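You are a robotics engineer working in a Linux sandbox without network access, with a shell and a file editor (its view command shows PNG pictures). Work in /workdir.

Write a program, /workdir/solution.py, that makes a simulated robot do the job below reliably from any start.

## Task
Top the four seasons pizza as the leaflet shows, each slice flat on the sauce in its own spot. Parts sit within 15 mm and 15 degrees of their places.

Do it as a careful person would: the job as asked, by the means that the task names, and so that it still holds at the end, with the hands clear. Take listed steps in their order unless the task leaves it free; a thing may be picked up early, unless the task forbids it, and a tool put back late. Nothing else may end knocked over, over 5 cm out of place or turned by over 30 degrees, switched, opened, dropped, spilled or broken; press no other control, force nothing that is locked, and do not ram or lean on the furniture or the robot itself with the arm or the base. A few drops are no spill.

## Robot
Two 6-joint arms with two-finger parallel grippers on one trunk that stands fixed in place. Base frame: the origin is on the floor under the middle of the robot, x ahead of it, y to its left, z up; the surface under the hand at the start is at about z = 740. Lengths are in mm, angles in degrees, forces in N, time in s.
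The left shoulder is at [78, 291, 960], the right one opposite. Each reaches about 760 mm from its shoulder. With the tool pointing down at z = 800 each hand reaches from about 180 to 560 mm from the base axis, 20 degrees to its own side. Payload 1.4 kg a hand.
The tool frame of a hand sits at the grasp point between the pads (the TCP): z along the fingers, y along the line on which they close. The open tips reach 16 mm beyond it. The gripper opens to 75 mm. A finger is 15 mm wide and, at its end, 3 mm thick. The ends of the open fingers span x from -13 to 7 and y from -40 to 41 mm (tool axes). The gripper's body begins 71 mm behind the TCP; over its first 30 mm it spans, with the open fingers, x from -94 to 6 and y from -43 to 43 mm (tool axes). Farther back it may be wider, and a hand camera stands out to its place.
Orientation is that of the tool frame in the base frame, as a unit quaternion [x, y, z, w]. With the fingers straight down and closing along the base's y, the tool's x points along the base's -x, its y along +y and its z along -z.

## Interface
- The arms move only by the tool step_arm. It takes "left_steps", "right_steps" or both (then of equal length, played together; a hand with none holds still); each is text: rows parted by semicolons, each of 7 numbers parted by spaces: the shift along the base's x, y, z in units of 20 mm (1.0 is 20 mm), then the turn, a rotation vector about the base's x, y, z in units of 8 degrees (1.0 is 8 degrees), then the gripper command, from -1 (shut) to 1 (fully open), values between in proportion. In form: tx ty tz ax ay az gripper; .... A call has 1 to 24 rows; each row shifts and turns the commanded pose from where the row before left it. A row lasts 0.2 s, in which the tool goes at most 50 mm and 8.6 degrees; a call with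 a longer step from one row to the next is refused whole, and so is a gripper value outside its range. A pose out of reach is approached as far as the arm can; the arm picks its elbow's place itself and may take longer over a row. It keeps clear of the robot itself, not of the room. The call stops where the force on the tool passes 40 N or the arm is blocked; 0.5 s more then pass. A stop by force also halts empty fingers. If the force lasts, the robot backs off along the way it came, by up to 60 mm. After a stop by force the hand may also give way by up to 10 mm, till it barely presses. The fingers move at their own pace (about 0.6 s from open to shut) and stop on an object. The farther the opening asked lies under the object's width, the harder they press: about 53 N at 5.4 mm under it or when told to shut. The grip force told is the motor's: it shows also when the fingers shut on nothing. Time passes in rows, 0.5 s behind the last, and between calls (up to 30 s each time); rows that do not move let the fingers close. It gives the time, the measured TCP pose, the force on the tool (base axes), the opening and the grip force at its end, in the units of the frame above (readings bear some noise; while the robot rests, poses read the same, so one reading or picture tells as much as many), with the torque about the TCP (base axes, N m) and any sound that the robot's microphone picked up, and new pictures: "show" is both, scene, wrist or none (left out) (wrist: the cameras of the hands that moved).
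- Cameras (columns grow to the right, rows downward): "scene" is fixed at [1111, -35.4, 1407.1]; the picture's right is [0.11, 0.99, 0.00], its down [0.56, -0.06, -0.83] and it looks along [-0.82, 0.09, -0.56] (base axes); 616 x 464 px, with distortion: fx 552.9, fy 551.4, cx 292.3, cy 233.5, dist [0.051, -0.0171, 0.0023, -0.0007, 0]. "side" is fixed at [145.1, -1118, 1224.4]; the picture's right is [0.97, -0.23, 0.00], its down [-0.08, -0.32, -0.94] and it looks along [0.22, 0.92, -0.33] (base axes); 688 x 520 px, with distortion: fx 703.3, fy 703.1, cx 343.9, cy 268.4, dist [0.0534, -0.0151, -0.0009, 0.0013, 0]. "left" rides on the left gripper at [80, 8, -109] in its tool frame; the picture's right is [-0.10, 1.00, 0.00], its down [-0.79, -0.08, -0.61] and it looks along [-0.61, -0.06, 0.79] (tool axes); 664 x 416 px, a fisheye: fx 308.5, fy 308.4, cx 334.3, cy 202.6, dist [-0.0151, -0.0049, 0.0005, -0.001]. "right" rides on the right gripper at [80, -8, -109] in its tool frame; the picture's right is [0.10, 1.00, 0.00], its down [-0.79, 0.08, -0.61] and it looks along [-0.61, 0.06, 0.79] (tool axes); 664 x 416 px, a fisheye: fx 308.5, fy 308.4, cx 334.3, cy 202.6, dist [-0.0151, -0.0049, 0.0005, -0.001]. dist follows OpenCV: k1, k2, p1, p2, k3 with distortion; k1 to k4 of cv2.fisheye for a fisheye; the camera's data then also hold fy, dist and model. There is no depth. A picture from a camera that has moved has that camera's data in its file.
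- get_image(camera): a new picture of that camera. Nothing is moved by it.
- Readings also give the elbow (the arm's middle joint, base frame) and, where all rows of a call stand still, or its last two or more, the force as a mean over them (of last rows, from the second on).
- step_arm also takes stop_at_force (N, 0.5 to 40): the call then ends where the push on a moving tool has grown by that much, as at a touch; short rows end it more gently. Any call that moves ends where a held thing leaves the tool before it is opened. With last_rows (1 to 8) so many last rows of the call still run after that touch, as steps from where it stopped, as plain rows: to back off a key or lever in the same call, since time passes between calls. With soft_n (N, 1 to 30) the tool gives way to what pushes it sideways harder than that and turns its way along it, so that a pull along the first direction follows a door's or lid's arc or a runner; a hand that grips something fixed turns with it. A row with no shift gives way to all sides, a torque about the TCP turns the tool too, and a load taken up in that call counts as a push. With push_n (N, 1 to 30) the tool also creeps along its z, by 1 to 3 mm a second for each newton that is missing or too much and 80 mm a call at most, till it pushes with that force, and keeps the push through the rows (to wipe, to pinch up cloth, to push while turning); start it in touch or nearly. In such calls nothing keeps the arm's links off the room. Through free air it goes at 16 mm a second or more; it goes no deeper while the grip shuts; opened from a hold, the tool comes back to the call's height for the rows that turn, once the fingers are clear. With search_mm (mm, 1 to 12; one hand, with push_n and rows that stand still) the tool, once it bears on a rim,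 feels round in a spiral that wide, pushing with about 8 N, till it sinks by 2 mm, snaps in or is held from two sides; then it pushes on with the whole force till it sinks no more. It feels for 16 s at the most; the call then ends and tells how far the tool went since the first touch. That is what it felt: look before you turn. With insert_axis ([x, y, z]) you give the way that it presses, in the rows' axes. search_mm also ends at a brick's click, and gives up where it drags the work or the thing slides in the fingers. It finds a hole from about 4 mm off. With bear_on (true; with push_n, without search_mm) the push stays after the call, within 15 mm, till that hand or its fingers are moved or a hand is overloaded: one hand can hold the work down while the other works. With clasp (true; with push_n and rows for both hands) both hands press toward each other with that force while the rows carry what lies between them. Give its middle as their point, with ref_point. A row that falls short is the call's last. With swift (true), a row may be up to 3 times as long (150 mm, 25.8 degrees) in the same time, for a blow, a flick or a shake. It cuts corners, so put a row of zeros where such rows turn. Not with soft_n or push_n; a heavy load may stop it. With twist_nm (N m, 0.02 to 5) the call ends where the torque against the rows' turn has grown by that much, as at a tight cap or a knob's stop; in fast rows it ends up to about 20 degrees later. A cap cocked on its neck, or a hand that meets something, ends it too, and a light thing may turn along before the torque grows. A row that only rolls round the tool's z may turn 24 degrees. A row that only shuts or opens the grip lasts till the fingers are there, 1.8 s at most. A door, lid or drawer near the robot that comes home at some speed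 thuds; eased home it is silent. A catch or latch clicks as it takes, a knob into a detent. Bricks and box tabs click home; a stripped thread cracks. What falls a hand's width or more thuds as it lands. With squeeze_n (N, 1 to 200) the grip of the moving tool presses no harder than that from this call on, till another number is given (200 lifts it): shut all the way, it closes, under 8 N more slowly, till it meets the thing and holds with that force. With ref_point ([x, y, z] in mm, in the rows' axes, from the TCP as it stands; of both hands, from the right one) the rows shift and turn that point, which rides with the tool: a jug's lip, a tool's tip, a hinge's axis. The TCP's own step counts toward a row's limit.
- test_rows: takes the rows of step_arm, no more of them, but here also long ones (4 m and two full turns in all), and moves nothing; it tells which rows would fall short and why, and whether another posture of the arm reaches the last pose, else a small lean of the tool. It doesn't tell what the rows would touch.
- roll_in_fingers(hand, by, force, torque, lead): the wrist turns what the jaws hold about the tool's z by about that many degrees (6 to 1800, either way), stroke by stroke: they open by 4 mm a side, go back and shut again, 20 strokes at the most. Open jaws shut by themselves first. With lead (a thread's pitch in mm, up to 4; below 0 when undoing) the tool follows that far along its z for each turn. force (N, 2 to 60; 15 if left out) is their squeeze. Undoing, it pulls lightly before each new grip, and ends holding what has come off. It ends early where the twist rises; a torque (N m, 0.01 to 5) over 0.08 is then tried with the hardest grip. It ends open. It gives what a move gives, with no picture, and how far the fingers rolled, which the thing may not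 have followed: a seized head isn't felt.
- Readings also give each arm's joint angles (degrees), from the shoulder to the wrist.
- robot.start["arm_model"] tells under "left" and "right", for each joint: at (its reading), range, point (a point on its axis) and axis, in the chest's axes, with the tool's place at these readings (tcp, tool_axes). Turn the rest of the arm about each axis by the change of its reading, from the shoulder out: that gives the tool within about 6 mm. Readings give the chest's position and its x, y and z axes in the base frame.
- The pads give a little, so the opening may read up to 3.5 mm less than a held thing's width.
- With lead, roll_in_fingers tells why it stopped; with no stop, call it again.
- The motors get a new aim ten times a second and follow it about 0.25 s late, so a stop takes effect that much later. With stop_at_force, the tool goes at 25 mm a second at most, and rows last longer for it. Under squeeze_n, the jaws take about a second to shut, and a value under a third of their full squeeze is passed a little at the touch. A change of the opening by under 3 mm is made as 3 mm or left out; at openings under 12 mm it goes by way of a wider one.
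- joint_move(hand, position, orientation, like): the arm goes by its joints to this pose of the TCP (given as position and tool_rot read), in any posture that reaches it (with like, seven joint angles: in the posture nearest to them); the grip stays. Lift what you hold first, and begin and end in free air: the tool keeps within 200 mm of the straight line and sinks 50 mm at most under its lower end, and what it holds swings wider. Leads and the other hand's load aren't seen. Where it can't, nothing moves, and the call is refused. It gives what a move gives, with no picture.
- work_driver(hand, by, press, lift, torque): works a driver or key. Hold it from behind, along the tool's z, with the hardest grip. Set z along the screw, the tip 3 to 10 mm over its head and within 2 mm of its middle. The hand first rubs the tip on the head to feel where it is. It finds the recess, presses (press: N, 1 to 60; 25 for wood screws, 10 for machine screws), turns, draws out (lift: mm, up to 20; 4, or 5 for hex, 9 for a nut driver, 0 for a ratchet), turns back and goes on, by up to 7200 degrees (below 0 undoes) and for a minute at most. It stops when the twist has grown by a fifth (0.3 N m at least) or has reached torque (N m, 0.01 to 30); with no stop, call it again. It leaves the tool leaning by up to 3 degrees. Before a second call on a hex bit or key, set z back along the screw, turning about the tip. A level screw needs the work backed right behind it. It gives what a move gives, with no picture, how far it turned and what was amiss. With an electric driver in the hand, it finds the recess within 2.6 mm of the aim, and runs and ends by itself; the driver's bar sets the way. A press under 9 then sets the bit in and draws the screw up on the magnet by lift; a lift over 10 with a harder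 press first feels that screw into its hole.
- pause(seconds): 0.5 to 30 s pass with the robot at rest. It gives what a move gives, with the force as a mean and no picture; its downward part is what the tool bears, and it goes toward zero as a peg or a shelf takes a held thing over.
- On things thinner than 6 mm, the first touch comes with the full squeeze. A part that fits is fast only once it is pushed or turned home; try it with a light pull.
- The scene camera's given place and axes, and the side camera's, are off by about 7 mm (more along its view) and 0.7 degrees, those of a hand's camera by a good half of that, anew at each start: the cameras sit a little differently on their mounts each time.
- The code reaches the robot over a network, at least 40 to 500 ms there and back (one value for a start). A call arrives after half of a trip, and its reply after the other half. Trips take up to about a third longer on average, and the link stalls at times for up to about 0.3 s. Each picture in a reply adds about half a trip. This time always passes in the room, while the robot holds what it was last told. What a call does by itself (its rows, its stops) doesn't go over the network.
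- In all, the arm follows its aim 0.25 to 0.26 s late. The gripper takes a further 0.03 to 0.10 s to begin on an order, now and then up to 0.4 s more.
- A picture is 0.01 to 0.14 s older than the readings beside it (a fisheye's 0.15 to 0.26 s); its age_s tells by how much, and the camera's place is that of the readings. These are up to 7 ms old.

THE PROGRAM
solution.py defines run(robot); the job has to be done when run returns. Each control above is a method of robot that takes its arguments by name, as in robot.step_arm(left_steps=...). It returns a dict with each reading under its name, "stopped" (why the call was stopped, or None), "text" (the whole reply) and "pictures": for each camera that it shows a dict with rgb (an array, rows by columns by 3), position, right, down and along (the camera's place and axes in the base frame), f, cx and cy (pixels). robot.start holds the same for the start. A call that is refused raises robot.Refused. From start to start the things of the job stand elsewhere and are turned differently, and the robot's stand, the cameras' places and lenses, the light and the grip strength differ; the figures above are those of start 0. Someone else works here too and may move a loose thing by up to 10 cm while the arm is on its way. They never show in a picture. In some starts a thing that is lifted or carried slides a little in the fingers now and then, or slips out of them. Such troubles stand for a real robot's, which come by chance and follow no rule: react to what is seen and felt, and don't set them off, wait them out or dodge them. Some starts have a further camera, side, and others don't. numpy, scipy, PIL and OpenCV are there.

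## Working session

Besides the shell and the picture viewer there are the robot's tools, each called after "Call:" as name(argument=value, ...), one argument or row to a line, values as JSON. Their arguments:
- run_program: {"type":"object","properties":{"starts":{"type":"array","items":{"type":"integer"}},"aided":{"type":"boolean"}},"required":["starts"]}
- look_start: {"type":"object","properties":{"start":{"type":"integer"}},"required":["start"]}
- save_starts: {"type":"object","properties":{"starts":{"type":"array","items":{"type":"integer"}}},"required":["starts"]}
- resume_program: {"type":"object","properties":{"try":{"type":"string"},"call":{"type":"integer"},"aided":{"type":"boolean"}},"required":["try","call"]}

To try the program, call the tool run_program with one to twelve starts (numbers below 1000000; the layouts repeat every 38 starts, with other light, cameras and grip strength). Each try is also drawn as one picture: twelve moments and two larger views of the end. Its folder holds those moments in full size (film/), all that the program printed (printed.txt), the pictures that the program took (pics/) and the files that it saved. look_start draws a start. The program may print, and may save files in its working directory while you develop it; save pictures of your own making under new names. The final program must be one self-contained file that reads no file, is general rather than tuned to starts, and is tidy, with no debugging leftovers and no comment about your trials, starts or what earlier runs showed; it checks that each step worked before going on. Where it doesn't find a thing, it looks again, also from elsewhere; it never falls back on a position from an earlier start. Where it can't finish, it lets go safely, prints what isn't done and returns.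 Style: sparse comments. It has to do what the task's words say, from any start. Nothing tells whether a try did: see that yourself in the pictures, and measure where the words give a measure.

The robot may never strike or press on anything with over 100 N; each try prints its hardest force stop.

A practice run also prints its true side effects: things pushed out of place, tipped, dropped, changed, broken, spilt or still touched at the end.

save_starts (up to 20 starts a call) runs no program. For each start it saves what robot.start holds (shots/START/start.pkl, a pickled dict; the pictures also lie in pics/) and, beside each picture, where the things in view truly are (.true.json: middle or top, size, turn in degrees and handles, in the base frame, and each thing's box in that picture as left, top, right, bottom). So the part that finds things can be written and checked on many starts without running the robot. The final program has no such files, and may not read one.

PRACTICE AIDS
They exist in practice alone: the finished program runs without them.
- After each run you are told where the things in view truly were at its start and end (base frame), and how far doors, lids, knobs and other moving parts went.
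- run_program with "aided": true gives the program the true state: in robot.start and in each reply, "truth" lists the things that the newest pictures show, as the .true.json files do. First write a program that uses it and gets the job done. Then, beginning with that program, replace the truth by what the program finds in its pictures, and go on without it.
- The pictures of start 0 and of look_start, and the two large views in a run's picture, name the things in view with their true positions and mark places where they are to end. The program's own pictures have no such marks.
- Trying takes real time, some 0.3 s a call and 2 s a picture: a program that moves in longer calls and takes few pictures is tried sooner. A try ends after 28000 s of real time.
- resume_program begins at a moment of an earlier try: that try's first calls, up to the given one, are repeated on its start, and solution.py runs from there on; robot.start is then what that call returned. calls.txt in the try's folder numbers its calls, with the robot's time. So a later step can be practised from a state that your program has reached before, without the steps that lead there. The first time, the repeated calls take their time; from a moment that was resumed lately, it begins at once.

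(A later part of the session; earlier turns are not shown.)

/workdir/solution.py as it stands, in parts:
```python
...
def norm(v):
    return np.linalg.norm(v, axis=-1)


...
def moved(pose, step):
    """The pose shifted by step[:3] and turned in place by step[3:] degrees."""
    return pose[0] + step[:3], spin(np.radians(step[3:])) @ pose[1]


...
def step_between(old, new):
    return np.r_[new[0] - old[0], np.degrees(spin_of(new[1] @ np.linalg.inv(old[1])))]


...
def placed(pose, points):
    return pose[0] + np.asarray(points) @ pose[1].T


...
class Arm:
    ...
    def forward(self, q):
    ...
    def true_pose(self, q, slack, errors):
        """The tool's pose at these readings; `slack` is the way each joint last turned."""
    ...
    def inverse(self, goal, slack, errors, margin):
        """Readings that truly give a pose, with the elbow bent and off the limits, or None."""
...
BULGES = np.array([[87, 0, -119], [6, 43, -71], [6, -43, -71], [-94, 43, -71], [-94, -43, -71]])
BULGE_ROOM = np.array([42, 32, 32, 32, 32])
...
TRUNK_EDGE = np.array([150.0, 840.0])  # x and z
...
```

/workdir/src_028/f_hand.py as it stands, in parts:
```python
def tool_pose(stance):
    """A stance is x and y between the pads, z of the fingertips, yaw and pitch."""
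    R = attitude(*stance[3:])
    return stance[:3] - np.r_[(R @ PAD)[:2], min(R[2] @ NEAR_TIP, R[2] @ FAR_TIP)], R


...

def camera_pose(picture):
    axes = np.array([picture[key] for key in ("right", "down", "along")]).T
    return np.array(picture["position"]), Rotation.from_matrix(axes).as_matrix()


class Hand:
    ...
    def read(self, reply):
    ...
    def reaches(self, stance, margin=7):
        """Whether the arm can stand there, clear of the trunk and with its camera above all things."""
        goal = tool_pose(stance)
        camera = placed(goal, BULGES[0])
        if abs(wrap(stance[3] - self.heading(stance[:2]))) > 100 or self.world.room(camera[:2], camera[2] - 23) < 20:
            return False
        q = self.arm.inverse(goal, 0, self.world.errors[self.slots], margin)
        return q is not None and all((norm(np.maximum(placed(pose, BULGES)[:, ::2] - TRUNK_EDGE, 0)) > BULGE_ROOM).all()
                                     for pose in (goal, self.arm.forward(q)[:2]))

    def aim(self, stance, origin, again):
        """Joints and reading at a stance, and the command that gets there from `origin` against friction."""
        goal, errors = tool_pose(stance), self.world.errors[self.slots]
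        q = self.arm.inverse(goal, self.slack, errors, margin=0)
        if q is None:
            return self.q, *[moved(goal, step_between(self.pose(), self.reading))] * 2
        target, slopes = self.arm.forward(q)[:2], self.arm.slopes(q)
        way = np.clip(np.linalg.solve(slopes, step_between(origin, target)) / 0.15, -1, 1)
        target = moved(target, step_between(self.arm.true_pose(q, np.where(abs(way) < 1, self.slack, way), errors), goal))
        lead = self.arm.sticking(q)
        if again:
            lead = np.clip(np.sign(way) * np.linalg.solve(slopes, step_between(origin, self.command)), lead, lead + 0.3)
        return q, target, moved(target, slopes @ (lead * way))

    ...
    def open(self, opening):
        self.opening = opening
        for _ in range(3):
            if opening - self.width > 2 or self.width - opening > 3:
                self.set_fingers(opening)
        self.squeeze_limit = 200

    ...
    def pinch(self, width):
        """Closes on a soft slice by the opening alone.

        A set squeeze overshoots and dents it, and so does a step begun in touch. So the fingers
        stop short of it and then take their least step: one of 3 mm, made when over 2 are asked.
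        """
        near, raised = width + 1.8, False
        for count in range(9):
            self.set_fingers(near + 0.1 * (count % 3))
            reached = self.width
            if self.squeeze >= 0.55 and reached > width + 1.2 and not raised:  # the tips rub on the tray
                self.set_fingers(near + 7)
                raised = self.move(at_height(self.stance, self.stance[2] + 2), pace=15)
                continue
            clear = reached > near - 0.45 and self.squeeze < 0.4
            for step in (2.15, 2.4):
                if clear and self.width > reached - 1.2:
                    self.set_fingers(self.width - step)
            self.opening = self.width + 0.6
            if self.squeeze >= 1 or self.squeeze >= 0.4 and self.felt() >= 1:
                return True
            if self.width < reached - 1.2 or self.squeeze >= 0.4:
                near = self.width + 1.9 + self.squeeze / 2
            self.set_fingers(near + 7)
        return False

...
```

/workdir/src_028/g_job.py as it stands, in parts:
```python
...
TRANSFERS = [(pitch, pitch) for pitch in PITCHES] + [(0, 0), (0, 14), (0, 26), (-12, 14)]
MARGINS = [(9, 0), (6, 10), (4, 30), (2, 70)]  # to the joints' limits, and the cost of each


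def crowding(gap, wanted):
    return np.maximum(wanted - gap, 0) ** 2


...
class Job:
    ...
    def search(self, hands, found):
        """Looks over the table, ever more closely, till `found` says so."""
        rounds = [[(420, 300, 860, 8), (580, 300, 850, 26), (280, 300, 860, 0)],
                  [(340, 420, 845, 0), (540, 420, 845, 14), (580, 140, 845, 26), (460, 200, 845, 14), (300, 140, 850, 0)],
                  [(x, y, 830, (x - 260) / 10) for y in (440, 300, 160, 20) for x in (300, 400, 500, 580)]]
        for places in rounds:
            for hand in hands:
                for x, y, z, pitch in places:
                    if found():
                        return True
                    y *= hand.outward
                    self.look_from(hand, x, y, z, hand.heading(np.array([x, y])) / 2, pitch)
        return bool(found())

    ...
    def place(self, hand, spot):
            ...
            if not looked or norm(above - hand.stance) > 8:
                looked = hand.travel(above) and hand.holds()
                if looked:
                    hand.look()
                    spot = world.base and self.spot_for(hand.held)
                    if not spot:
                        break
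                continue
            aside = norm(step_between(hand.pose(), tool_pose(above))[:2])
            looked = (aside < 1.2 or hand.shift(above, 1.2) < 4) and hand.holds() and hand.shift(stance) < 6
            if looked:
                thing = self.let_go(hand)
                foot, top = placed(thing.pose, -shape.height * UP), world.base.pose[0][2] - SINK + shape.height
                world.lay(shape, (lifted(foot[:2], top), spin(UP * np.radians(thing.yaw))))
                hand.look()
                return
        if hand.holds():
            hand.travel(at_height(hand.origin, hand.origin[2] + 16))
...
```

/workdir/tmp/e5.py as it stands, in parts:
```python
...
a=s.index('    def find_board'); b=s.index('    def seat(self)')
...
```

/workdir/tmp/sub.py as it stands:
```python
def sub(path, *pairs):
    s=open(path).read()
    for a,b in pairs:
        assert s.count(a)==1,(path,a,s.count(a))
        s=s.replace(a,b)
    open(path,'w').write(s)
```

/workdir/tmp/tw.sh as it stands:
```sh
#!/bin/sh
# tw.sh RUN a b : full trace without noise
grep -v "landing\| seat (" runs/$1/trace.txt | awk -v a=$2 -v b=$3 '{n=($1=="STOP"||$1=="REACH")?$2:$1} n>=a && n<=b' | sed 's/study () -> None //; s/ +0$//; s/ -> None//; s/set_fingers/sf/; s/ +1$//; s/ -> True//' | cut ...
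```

View /workdir/runs/028_start58/film.png

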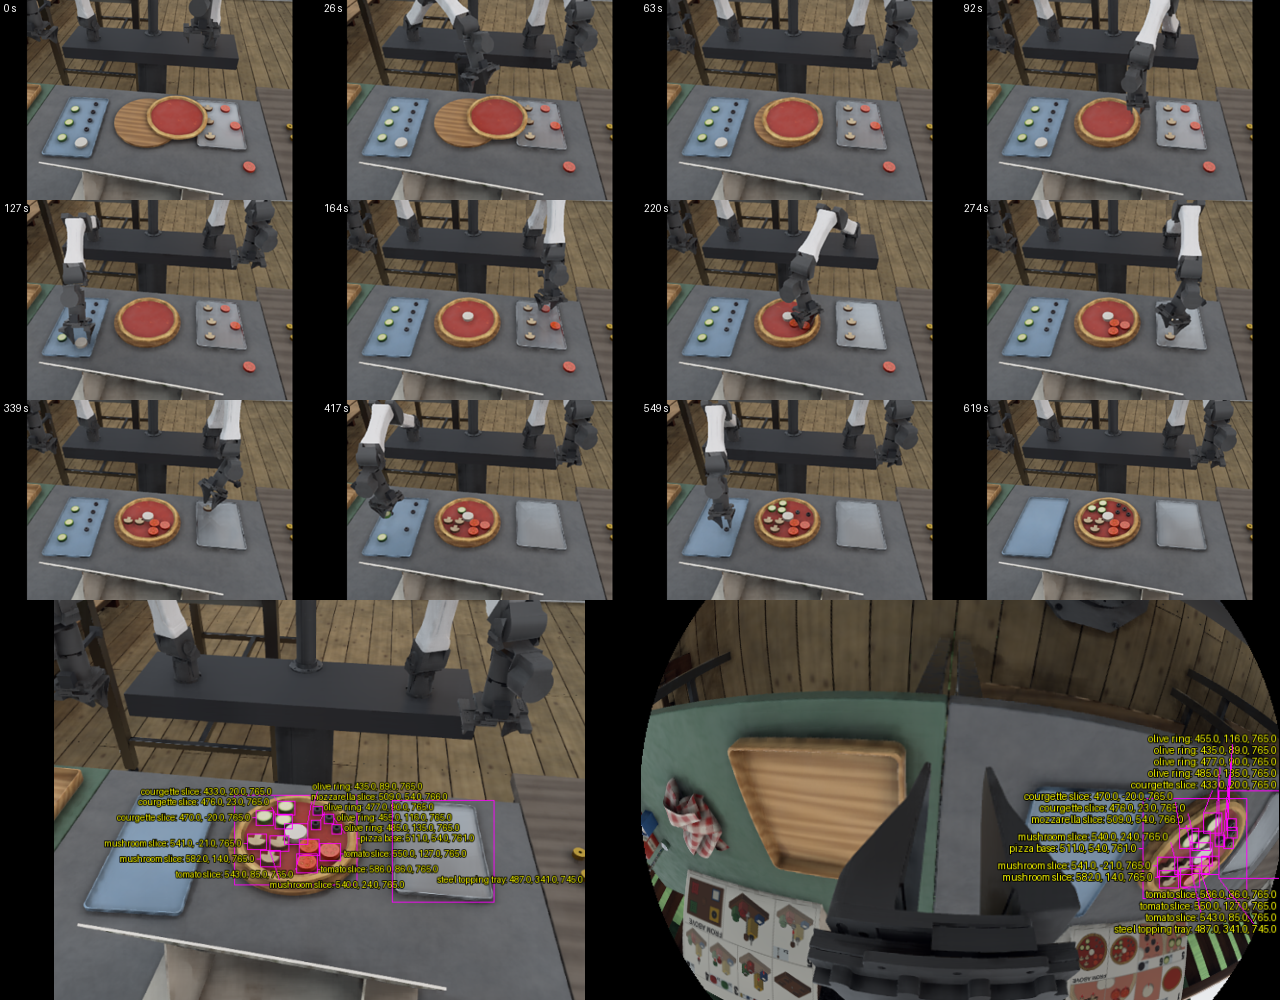

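```bash
cd /workdir; cat src/z_dev.py; cat tmp/brief.sh; ls runs | tr '\n' ' '; df -h /workdir | tail -1; awk 'length>120 {print FILENAME": "FNR": "length}' src/[a-g]*.py
```

```text
# ---- development harness (not in the final program)
import pickle, traceback, functools, time as _time
_run = run
_log, _calls, _truth, _lines = [], [], {}, []
def _say(*a):
    _lines.append(' '.join(str(x) for x in a))
class _Proxy:
    def __init__(s, r):
        s._r, s.Refused = r, r.Refused
        s.start = s._note('start', {}, r.start)
    def _note(s, name, kw, reply):
        _log.append((name, kw, reply)); _calls.append(_time.time())
        if reply.get('stopped'): _say('   STOP', len(_log) - 1, reply['stopped'][:400])
        if 'out of reach' in reply.get('text', ''): _say('   REACH', len(_log) - 1, [(k, v) for k, v in reply.items() if 'reach' in k])
        return {k: v for k, v in reply.items() if k != 'truth'}
    def __getattr__(s, name):
        return lambda **kw: s._note(name, kw, getattr(s._r, name)(**kw))
def _fmt(x):
    if isinstance(x, dict): return ''
    if isinstance(x, Hand): return x.side[0].upper()
    if isinstance(x, Thing): return x.shape.name[:4] + str(np.round(x.pose[0]).astype(int).tolist())
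    if isinstance(x, Spot): return 'spot' + str(np.round(x.offset).astype(int).tolist())
    if isinstance(x, Grip): return 'g%d' % x.turn
    if isinstance(x, (np.ndarray, float)): return str(np.round(x, 1).tolist()).replace(' ', '')
    if isinstance(x, (list, tuple)): return '(' + ' '.join(map(_fmt, x)) + ')'
    return getattr(x, 'name', None) or ('f' if callable(x) else str(x))
def _trace(cls, name, extra=None):
    f = getattr(cls, name)
    def g(s, *a, **k):
        n, args = len(_log), _fmt(a); out = f(s, *a, **k)
        _say(n, '%.0fs' % next((r['time'] for _, _, r in _log[::-1] if 'time' in r), 0), name, args, '->', _fmt(out), extra(s, *a) if extra else '', '+%d' % (len(_log) - n))
        return out
    setattr(cls, name, g)
def _errs(hand, *a):
    T = _log and _log[-1][2].get("truth") or []; out = []; w = hand.world
    for t in w.things + ([hand.held] if hand.held else []):
        if not t.seen_in(hand.view):
            if t.misses or t is hand.held: out.append(t.shape.name[:3] + '-miss')
            continue
        c = [x for x in T if t.shape.name in x['name']]
        if not c: out.append(t.shape.name[:3]); continue
        x = min(c, key=lambda x: norm(t.xy - x['centre'][:2])); d = t.xy - x['centre'][:2]
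        z = t.pose[0][2] - (x['foot_top_z'][1] - 9 * (t.shape is BASE))
        out.append('%s%s(%.0f,%.0f,%.0f%s)' % ('H' * (t is hand.held), t.shape.name[:3], *d, z, ',%.0f' % wrap(t.yaw - x['yaw'] - 90 * (t.shape is MUSHROOM)) if t.shape in (BASE, MUSHROOM) else ''))
    return hand.side[0].upper() + ' ' + ' '.join(out)
for _n in ('stroke', 'push', 'seat_base', 'plan_transfer', 'pick', 'place', 'find_base', 'landing'): _trace(Job, _n)
_trace(Hand, 'study', _errs); _trace(Hand, 'pinch', lambda h, *a: 'w%.1f F%.1f' % (h.width, h.squeeze)); _trace(Hand, 'shut'); _trace(Hand, 'set_fingers', lambda h, *a: 'w%.1f F%.1f' % (h.width, h.squeeze)); _trace(Hand, 'shift'); _trace(Hand, 'move', lambda h, *a: _fmt(h.miss()) + (' F%.1f' % h.squeeze if h.held else '')); _trace(World, 'forget_base'); _trace(Job, 'search', lambda j, *a: _fmt(j.spare(j.world.slices())) + _fmt(j.open_spots()[:1])); _trace(Job, 'find_board')
def _verdict():
    T = next((r['truth'] for _, _, r in _log[::-1] if r.get('truth')), None)
    if not T: return 'no truth'
    b = [t for t in T if t['name'] == 'pizza base']
    if not b: return 'no base'
    b = b[0]; out = []; worst = 0
    for shape, places in LEAFLET:
        c = [t for t in T if shape.name in t['name']]
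        for p in places:
            xy = b['centre'][:2] + turned(polar(*p), b['yaw'] + 90)
            t = min(c, key=lambda t: norm(xy - t['centre'][:2]), default=None)
            if t is None: out.append('none'); worst = 99; continue
            d = norm(xy - t['centre'][:2]); dz = t['foot_top_z'][0] - 760; a = wrap(t['yaw'] - b['yaw']) * (shape is MUSHROOM)
            out.append('%.0f' % d + ('z%d' % dz if abs(dz) > 1 else '') + ('t%d' % t['tilt'] if t['tilt'] > 2 else '') + ('/%d' % a if shape is MUSHROOM else ''))
            worst = max(worst, d, abs(a), t['tilt'], 5 * abs(dz))
    return ('OK ' if worst < 15 else 'FAIL ') + ' '.join(out) + ' yaw %d' % b['yaw']
def run(robot):
    t0 = _time.time(); p = _Proxy(robot)
    try: _run(p)
    except Exception: _say(traceback.format_exc()); print(traceback.format_exc()[-600:])
    finally:
        if 'truth' in robot.start: p.get_image(camera='scene')
        print(_verdict(), 'calls', len(_log), 'pics', sum(n == 'get_image' for n, _, _ in _log), 'real %.0f' % (_time.time() - t0))
        open('trace.txt', 'w').write('\n'.join(_lines) + '\n' + _verdict() + '\n')
        [pickle.dump(_log[k:k + 150], open('log%d.pkl' % (k // 150), 'wb')) for k in range(0, len(_log), 150)]; pickle.dump(_calls, open('times.pkl', 'wb'))
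#!/bin/sh
# brief.sh RUN : one token per step
grep -E " (pick|place|stroke|push|find_base|search|pinch|find_board) |STOP|REACH|Trace|Error" runs/$1/trace.txt | awk '
/STOP|REACH|Trace|Error/ {printf "\n  !%s\n", substr($0,1,160); next}
$3=="search" { if ($NF!="+0") printf "search%s ", $NF; next}
$3=="pinch" { if ($NF!="+2") printf "(pinch%s %s %s %s) ", $NF, $6, $7, $8; next}
$3=="pick" { split($4,a,"["); r=$(NF-1); printf "%s@%s:%s%s ", substr(a[1],2,3), $1, (r=="None"?"FAIL":r), $NF; next}
$3=="place" { printf "pl%s | ", $NF; next}
{printf "%s%s ", $3, $NF}
END {print ""}'
tail -1 runs/$1/trace.txt
002_start1 004_start0 005_start0 006_start0 006_start14 006_start5 007_start0 008_start0 009_start0 010_start0 011_start0 012_start0 012_start1 012_start2 013_start0 013_start3 014_start0 015_start0 015_start4 016_start0 016_start4 017_start0 017_start4 018_start0 018_start5 019_start0 019_start4 020_start0 020_start5 021_start0 021_start5 022_start7 022_start9 023_start11 023_start37 024_start30 024_start37 025_start15 025_start28 025_start31 025_start5 026_start11 026_start16 026_start17 026_start28 027_start44 027_start57 027_start58 027_start59 027_start63 027_start65 027_start67 027_start68 028_start46 028_start48 028_start51 028_start58 028_start61 028_start64 /dev/vda        252G  4.4G   77G   6% /
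src/f_hand.py: 87: 122
src/g_job.py: 104: 122
```

```bash
cd /workdir; for s in 58 46 48 51 61 64; do echo "== $s"; sh tmp/brief.sh 028_start$s; done; ls tmp/*.png | tr '\n' ' '
```

```text
== 58
search+4 find_base+7 find_board+4 stroke+12 find_base+4 stroke+11 find_base+3 search+7 moz@49:R+9 pl+10 | (pinch+6 True w37.9 F1.0) tom@68:L+13 pl+9 | tom@90:L+8 pl+11 | (pinch+6 True w37.6 F1.7) tom@109:L+12 pl+10 | mus@131:L+8 pl+10 | mus@149:L+8 pl+11 | mus@168:L+8 pl+8 | (pinch+6 True w34.7 F2.3) cou@184:R+13 pl+9 | cou@206:R+11 pl+8 | cou@225:R+9 pl+10 | (pinch+11 True w18.6 F1.6) oli@244:R+17 pl+8 | (pinch+6 True w17.9 F1.6) oli@269:R+12 pl+10 | oli@291:R+8 pl+10 | oli@309:R+10 pl+8 | 
OK 2 3 1 2 5/1 2/0 1/0 1 1 2 1 2 0 1 yaw -93
== 46
search+4 find_base+7 find_board+7 stroke+13 find_base+3 stroke+11 find_base+3 stroke+12 find_base+3 moz@60:R+9 pl+11 | (pinch+13 True w38.2 F1.8) tom@80:L+23 pl+9 | tom@112:L+11 pl+8 | tom@131:L+8 pl+9 | mus@148:L+8 pl+11 | (pinch+5 True w33.1 F2.2) mus@167:L+11 pl+10 | mus@188:L+8 pl+10 | cou@206:R+9 pl+8 | (pinch+6 True w34.2 F1.9) cou@223:R+15 pl+9 | search+3 (pinch+3 True w35.3 F1.1) cou@250:R+9 pl+8 | (pinch+11 True w16.6 F1.7) oli@267:R+18 pl+10 | (pinch+19 False w27.4 F0.0) oli@295:FAIL+27 (pinch+11 True w16.6 F1.8) oli@322:R+17 pl+10 | (pinch+6 True w18.0 F1.7) oli@349:R+12 pl+13 | (pinch+8 True w17.3 F1.3) oli@374:R+16 pl+11 | 
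OK 1 5 4 3 4/2 3/2 1/1 2 2 1 1 4 2 1 yaw -89
== 48
search+10 find_base+13 find_board+4 stroke+13 find_base+3 
  !   STOP 43 stopped in row 6 (right hand): the held thing left the tool; the commanded pose is now the measured one
stroke+12 find_base+3 stroke+11 find_base+3 stroke+12 find_base+3 search+3 (pinch+9 True w44.2 F1.5) moz@81:R+16 pl+11 | (pinch+3 True w38.7 F1.3) tom@108:L+10 pl+16 | search+3 (pinch+5 True w38.2 F1.9) tom@137:L+11 pl+8 | tom@156:L+9 pl+10 | mus@175:L+9 pl+10 | mus@194:R+9 pl+10 | search+24 mus@237:L+8 pl+12 | cou@257:R+9 pl+8 | (pinch+6 True w34.8 F1.9) cou@274:R+13 pl+8 | (pinch+3 True w35.1 F1.2) cou@295:R+10 pl+9 | (pinch+12 True w16.4 F2.1) oli@314:R+19 pl+11 | oli@344:R+8 pl+11 | (pinch+3 True w19.0 F1.0) oli@363:R+9 pl+10 | oli@382:FAIL+3 oli@385:R+9 pl+10 | 
OK 2 1 2 1 5/2 1/0 2/1 2 2 1 1 2 1 2 yaw -86
== 51
search+4 find_base+7 find_board+7 
  !   STOP 22 stopped in row 17 (left hand): the held thing left the tool; the commanded pose is now the measured one
stroke+10 find_base+3 stroke+12 find_base+3 moz@43:R+9 pl+8 | search+7 tom@67:L+10 pl+12 | search+9 tom@98:L+8 pl+9 | (pinch+6 True w37.7 F1.4) tom@115:L+12 pl+8 | (pinch+3 True w33.8 F1.4) mus@135:L+9 pl+9 | mus@153:L+8 pl+8 | mus@169:L+8 pl+12 | cou@189:R+9 pl+8 | search+3 cou@209:R+10 pl+10 | search+9 (pinch+3 True w35.2 F1.3) cou@238:R+9 pl+10 | (pinch+11 True w16.5 F1.8) oli@257:R+20 pl+10 | (pinch+6 True w17.9 F2.1) oli@287:R+12 pl+9 | (pinch+5 True w18.1 F1.3) oli@308:R+11 pl+11 | (pinch+12 True w16.6 F1.5) oli@330:R+18 pl+9 | 
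OK 1 3 2 2 3/2 1/0 2/0 0 1 0 2 3 4 3 yaw -91
== 61
search+4 find_base+7 find_board+4 stroke+12 find_base+4 stroke+11 find_base+3 stroke+13 find_base+3 moz@58:R+8 pl+8 | tom@74:L+10 pl+12 | (pinch+6 True w37.7 F2.2) tom@96:L+12 pl+8 | search+9 (pinch+6 True w38.1 F1.8) tom@125:L+14 pl+8 | (pinch+5 True w33.3 F2.2) mus@147:L+11 pl+10 | mus@168:L+8 pl+11 | mus@187:L+8 pl+8 | cou@203:R+9 pl+11 | search+3 cou@226:R+9 pl+10 | (pinch+3 True w35.1 F1.3) cou@245:R+10 pl+10 | (pinch+8 True w18.9 F1.4) oli@265:R+14 pl+9 | oli@288:R+8 pl+9 | (pinch+6 True w18.1 F1.2) oli@305:R+13 pl+14 | oli@332:R+8 pl+8 | 
OK 1 4 1 2 4/1 0/1 3/1 0 2 2 0 1 2 2 yaw -88
== 64
search+14 find_base+17 find_board+4 stroke+13 find_base+3 stroke+13 find_base+3 moz@54:R+10 pl+13 | search+4 (pinch+5 True w38.2 F1.4) tom@81:L+11 pl+10 | tom@102:L+13 pl+8 | tom@123:L+9 pl+10 | (pinch+6 True w33.3 F2.0) mus@142:L+13 pl+9 | (pinch+5 True w33.3 F1.1) mus@164:L+11 pl+13 | mus@188:L+9 pl+9 | (pinch+8 True w35.6 F1.0) cou@206:R+15 pl+8 | cou@229:R+8 pl+10 | cou@247:R+8 pl+8 | (pinch+3 True w19.2 F1.1) oli@263:R+9 pl+9 | oli@281:R+8 pl+8 | oli@297:R+8 pl+11 | oli@316:R+8 pl+9 | 
OK 1 4 1 3 6/2 0/2 2/0 0 1 2 1 1 1 1 yaw -89
tmp/a.png tmp/b.png tmp/leaf_raw.png 
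```

View /workdir/tmp/leaf_raw.png

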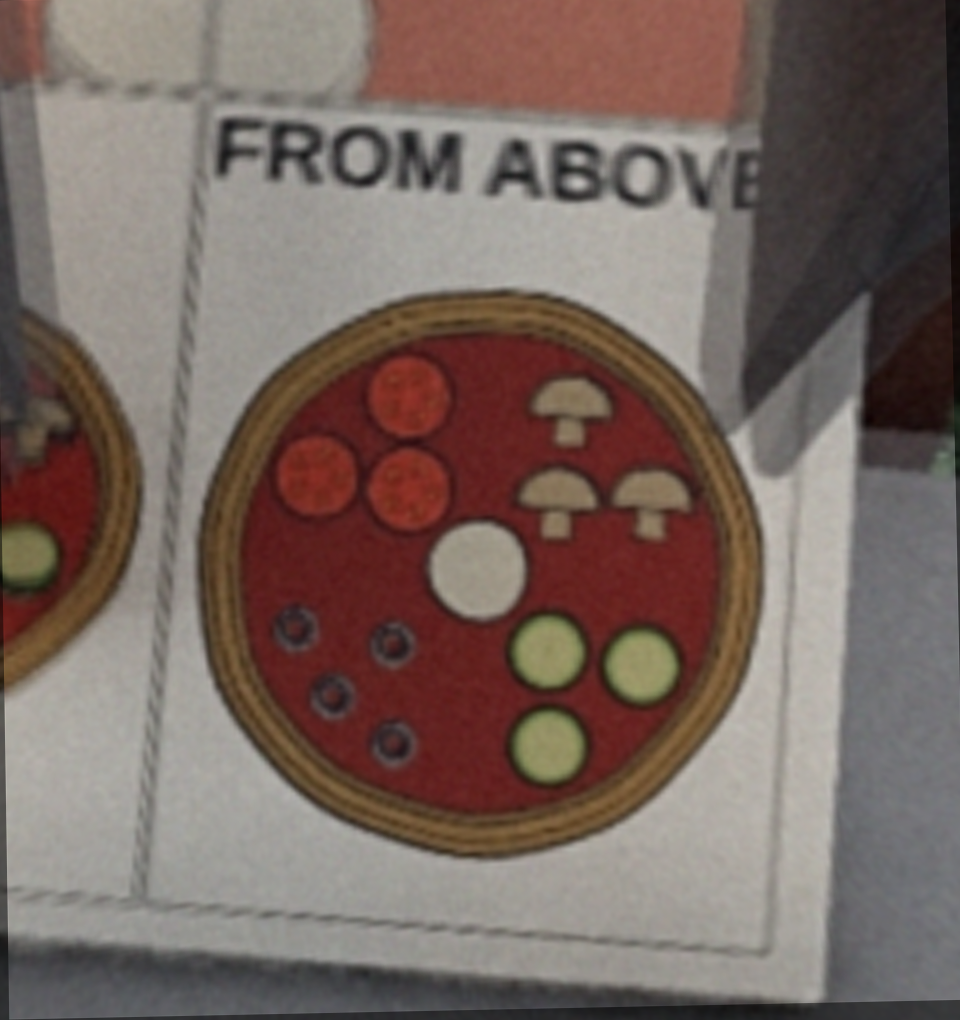

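```bash
cd /workdir; sh tmp/tw.sh 028_start46 262 345 200 | grep -v " move " | head -90
```

```text
262 441s R boa(-2,1,-1) bas(-2,2,0,0) moz(-2,1,1) mus(-1,1,1,1) cou(-1,2,0) Hcou(-1,1,0)
262 443s shift ([438.3,45.9,763.5,40.1,14.0]) -> 0.7 
263 444s sf (41.8) w42.1 F0.2
267 447s R boa(-2,1,-1) bas(-2,2,0,0) moz(-2,1,1) tom(-1,2,1) mus(-1,1,1,1) cou(-1,2,0) cou(-1,2,0) cou(-1,1,0)
267 447s search ((R L) f) (oliv[496, -188, 755] oliv[545, -196, 755] oliv[594, -204, 755] oliv[447, -179, 755])(spot[-35, 35])
267 447s plan_transfer (oliv[447, -179, 755] spot[-35, 35] (R L)) -> (R 31 g20) 
270 453s R oli(-0,1,0) oli(0,2,0) oli(-1,2,0) boa mus(-2,2,1,1) oli(-0,2,0) mus(-1,1,1,1) cou(-1,2,1) cou(-1,2,1) cou(-1,1,0)
270 453s plan_transfer (oliv[447, -179, 755] spot[-35, 35] (R)) -> (R 31 g20) 
270 455s shift ([446.7,-179.2,759.5,19.9,31.0] 2) -> 0.8 
271 457s shift ([446.7,-179.2,747.8,19.9,31.0]) -> 1.4  +2
273 458s sf (21.7) w22.3 F0.0
274 459s sf (20.2) w19.1 F0.1
275 460s sf (28.0) w28.1 F0.1
276 462s sf (21.2) w21.2 F0.1
277 462s sf (19.0) w18.4 F0.0
278 464s sf (27.3) w27.4 F0.0
279 465s sf (20.5) w20.2 F0.0
280 466s sf (18.0) w17.3 F0.0
281 466s sf (26.2) w26.3 F0.1
282 468s sf (19.2) w19.1 F0.0
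283 468s sf (17.0) w16.6 F1.7
273 468s pinch (19.9) w16.6 F1.7 +11
267 470s pick (oliv[447, -179, 755] spot[-35, 35]) -> R  +18
288 476s R bas(-2,2,0,0) moz(-2,1,1) tom(-1,1,1) tom(-1,2,1) mus(-2,1,1,0) mus(-1,1,1,1) mus(-1,2,0,1) cou(-1,1,1) cou(-1,2,1) cou(-1,1,0) Holi(-1,1,1)
288 478s shift ([479.6,122.4,783.0,49.9,31.0] 1.2) -> 1.4  +2
290 480s shift ([479.6,122.4,767.0,49.9,31.0]) -> 1.4 
291 481s sf (23.1) w23.4 F0.1
295 484s R bas(-2,2,0,0) moz(-1,1,1) tom(-1,1,1) tom(-1,2,1) mus(-2,1,1,0) mus(-1,1,1,1) mus(-1,2,0,1) cou(-1,1,1) oli(-1,2,0)
285 484s place (R spot[-35, 35])  +10
295 484s search ((R L) f) (oliv[496, -188, 755] oliv[545, -196, 755] oliv[594, -205, 755])(spot[-31, 78])
295 484s plan_transfer (oliv[496, -188, 755] spot[-31, 78] (R L)) -> (R 40 g70) 
298 490s R oli(-0,1,0) oli(-0,2,0) oli(-1,1,0) boa mus(-2,1,1,0) cou(-1,1,1)
298 490s plan_transfer (oliv[496, -188, 755] spot[-31, 78] (R)) -> (R 40 g70) 
298 493s shift ([495.8,-187.8,759.3,71.4,40.0] 2) -> 1.1 
299 494s shift ([495.8,-187.8,747.2,71.4,40.0]) -> 1.4 
300 495s sf (21.7) w21.2 F0.1
301 496s sf (28.7) w28.4 F0.4
302 497s sf (21.8) w21.2 F0.0
303 498s sf (28.7) w28.4 F0.2
304 499s sf (21.9) w21.2 F0.0
305 500s sf (28.7) w28.4 F0.1
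306 501s sf (21.7) w21.2 F0.0
307 502s sf (28.7) w28.4 F0.1
308 503s sf (21.8) w21.2 F0.2
309 504s sf (28.7) w28.4 F0.0
310 505s sf (21.9) w21.2 F0.0
311 506s sf (28.7) w28.4 F0.1
312 507s sf (21.7) w21.2 F0.0
313 508s sf (28.7) w28.4 F0.0
314 509s sf (21.8) w21.2 F0.0
315 510s sf (28.7) w28.4 F0.1
316 511s sf (21.9) w21.6 F0.1
317 512s sf (19.5) w18.4 F0.3
318 512s sf (27.4) w27.4 F0.0
300 512s pinch (19.9) -> False w27.4 F0.0 +19
322 515s R oli(-0,1,0) oli(-0,2,0) oli(-0,1,1) boa mus(-2,1,1,1) mus(-1,1,1,1) cou(-1,1,1)
295 515s pick (oliv[496, -188, 755] spot[-31, 78])  +27
322 515s search ((R L) f) (oliv[496, -188, 755] oliv[545, -196, 755] oliv[594, -205, 756])(spot[-31, 78])
322 515s plan_transfer (oliv[545, -196, 755] spot[-31, 78] (R L)) -> (R 40 g80) 
325 520s R oli(-0,1,0) oli(-0,2,0) oli(-0,1,0) boa mus(-0,2,1,1)
325 520s plan_transfer (oliv[545, -196, 755] spot[-31, 78] (R)) -> (R 40 g80) 
325 523s shift ([544.7,-196.3,759.5,82.4,40.0] 2) -> 1.3 
326 524s shift ([544.7,-196.3,747.4,82.4,40.0]) -> 1.1 
327 525s sf (21.7) w21.6 F0.3
328 526s sf (19.5) w18.4 F0.0
329 527s sf (27.3) w27.4 F0.0
330 528s sf (20.4) w20.5 F0.0
331 530s sf (18.4) w17.6 F0.1
332 531s sf (26.6) w26.6 F0.1
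333 532s sf (19.8) w19.4 F0.6
334 533s sf (20.0) w19.4 F0.1
335 534s sf (26.6) w26.3 F0.2
336 535s sf (19.6) w19.4 F0.0
337 536s sf (17.2) w16.6 F1.8
327 536s pinch (19.9) w16.6 F1.8 +11
322 538s pick (oliv[545, -196, 755] spot[-31, 78]) -> R  +17
342 544s R bas(-2,1,0,0) moz(-1,1,1) tom(-1,1,1) tom(-1,1,1) tom(-1,2,1) mus(-2,1,1,0) mus(-1,2,1,1) cou(-2,1,1) oli(-1,2,0) Holi(-2,-0,1)
342 546s shift ([480.0,163.3,779.1,52.4,40.0] 1.2) -> 1.4  +2
344 548s shift ([480.0,163.3,763.1,52.4,40.0]) -> 0.9 
345 550s sf (23.1) w22.7 F0.2
339 553s place (R spot[-31, 78])  +10
```

```bash
cd /workdir; cat > tmp/e31.py <<'EOF'
import sys; sys.path.insert(0, 'tmp')
from sub import sub
sub('src/f_hand.py',
("""        target = moved(target, step_between(self.arm.true_pose(q, np.where(abs(way) < 1, self.slack, way), errors), goal))
""", """        slack = np.where(abs(way) < 1, self.slack, way)
        target = moved(target, step_between(self.arm.true_pose(q, slack, errors), goal))
"""),
("near + 0.1 * (count % 3)", "near + 0.15 * (count % 3)"),
("""        q = self.arm.inverse(goal, 0, self.world.errors[self.slots], margin)
        return q is not None and all((norm(np.maximum(placed(pose, BULGES)[:, ::2] - TRUNK_EDGE, 0)) > BULGE_ROOM).all()
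                                     for pose in (goal, self.arm.forward(q)[:2]))
""", """        q = self.arm.inverse(goal, 0, self.world.errors[self.slots], margin)
        return q is not None and clear_of_trunk(goal) and clear_of_trunk(self.arm.forward(q)[:2])
"""),
("""def camera_pose(picture):
""", """def clear_of_trunk(pose):
    return (norm(np.maximum(placed(pose, BULGES)[:, ::2] - TRUNK_EDGE, 0)) > BULGE_ROOM).all()


def camera_pose(picture):
"""))
sub('src/g_job.py',
("""        rounds = [[(420, 300, 860, 8), (580, 300, 850, 26), (280, 300, 860, 0)],
                  [(340, 420, 845, 0), (540, 420, 845, 14), (580, 140, 845, 26), (460, 200, 845, 14), (300, 140, 850, 0)],
                  [(x, y, 830, (x - 260) / 10) for y in (440, 300, 160, 20) for x in (300, 400, 500, 580)]]
        for places in rounds:
""", """        for places in LOOKOUTS:
"""),
("""# to the joints' limits, and the cost of each
""", """# to the joints' limits, and the cost of each
# Rounds of stances from which a hand sees its side of the table: x, outward y, z and pitch.
LOOKOUTS = [[(420, 300, 860, 8), (580, 300, 850, 26), (280, 300, 860, 0)],
            [(340, 420, 845, 0), (540, 420, 845, 14), (580, 140, 845, 26), (460, 200, 845, 14), (300, 140, 850, 0)],
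            [(x, y, 830, (x - 260) / 10) for y in (440, 300, 160, 20) for x in (300, 400, 500, 580)]]
"""),
("""            aside = norm(step_between(hand.pose(), tool_pose(above))[:2])
            looked = (aside < 1.2 or""", """            off = norm(step_between(hand.pose(), tool_pose(above))[:2])
            looked = (off < 1.2 or"""))
EOF
python3 tmp/e31.py && ./build.sh && awk 'length>120 {print FNR": "length}' solution.py
python3 - <<'EOF'
import ast,re,collections
src=open('/workdir/solution.py').read()
t=ast.parse(src)
names=collections.Counter(re.findall(r'[A-Za-z_]\w*',src))
for n in ast.walk(t):
    if isinstance(n,(ast.FunctionDef,ast.ClassDef)) and names[n.name]<2: print('unused def',n.name)
    if isinstance(n,ast.Name) and isinstance(n.ctx,ast.Store) and names[n.id]<2: print('unused name',n.id,n.lineno)
    if isinstance(n,ast.Attribute) and isinstance(n.ctx,ast.Store) and names[n.attr]<2: print('unused attr',n.attr,n.lineno)
for f in ast.walk(t):
    if isinstance(f,ast.FunctionDef):
        st={n.id for n in ast.walk(f) if isinstance(n,ast.Name) and isinstance(n.ctx,ast.Store)}|{a.arg for a in f.args.args}
        ld={n.id for n in ast.walk(f) if isinstance(n,ast.Name) and isinstance(n.ctx,ast.Load)}
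        u=st-ld-{'self','_'}
        if u: print(f.name,f.lineno,u)
EOF
./build.sh dev
```

```text
1775 solution.py
unused def run
outline 324 {'eye'}
falling 344 {'pose', 'view'}
match 520 {'reach'}
falling 686 {'pose', 'view'}
falling 721 {'pose', 'view'}
1849 solution.py
```

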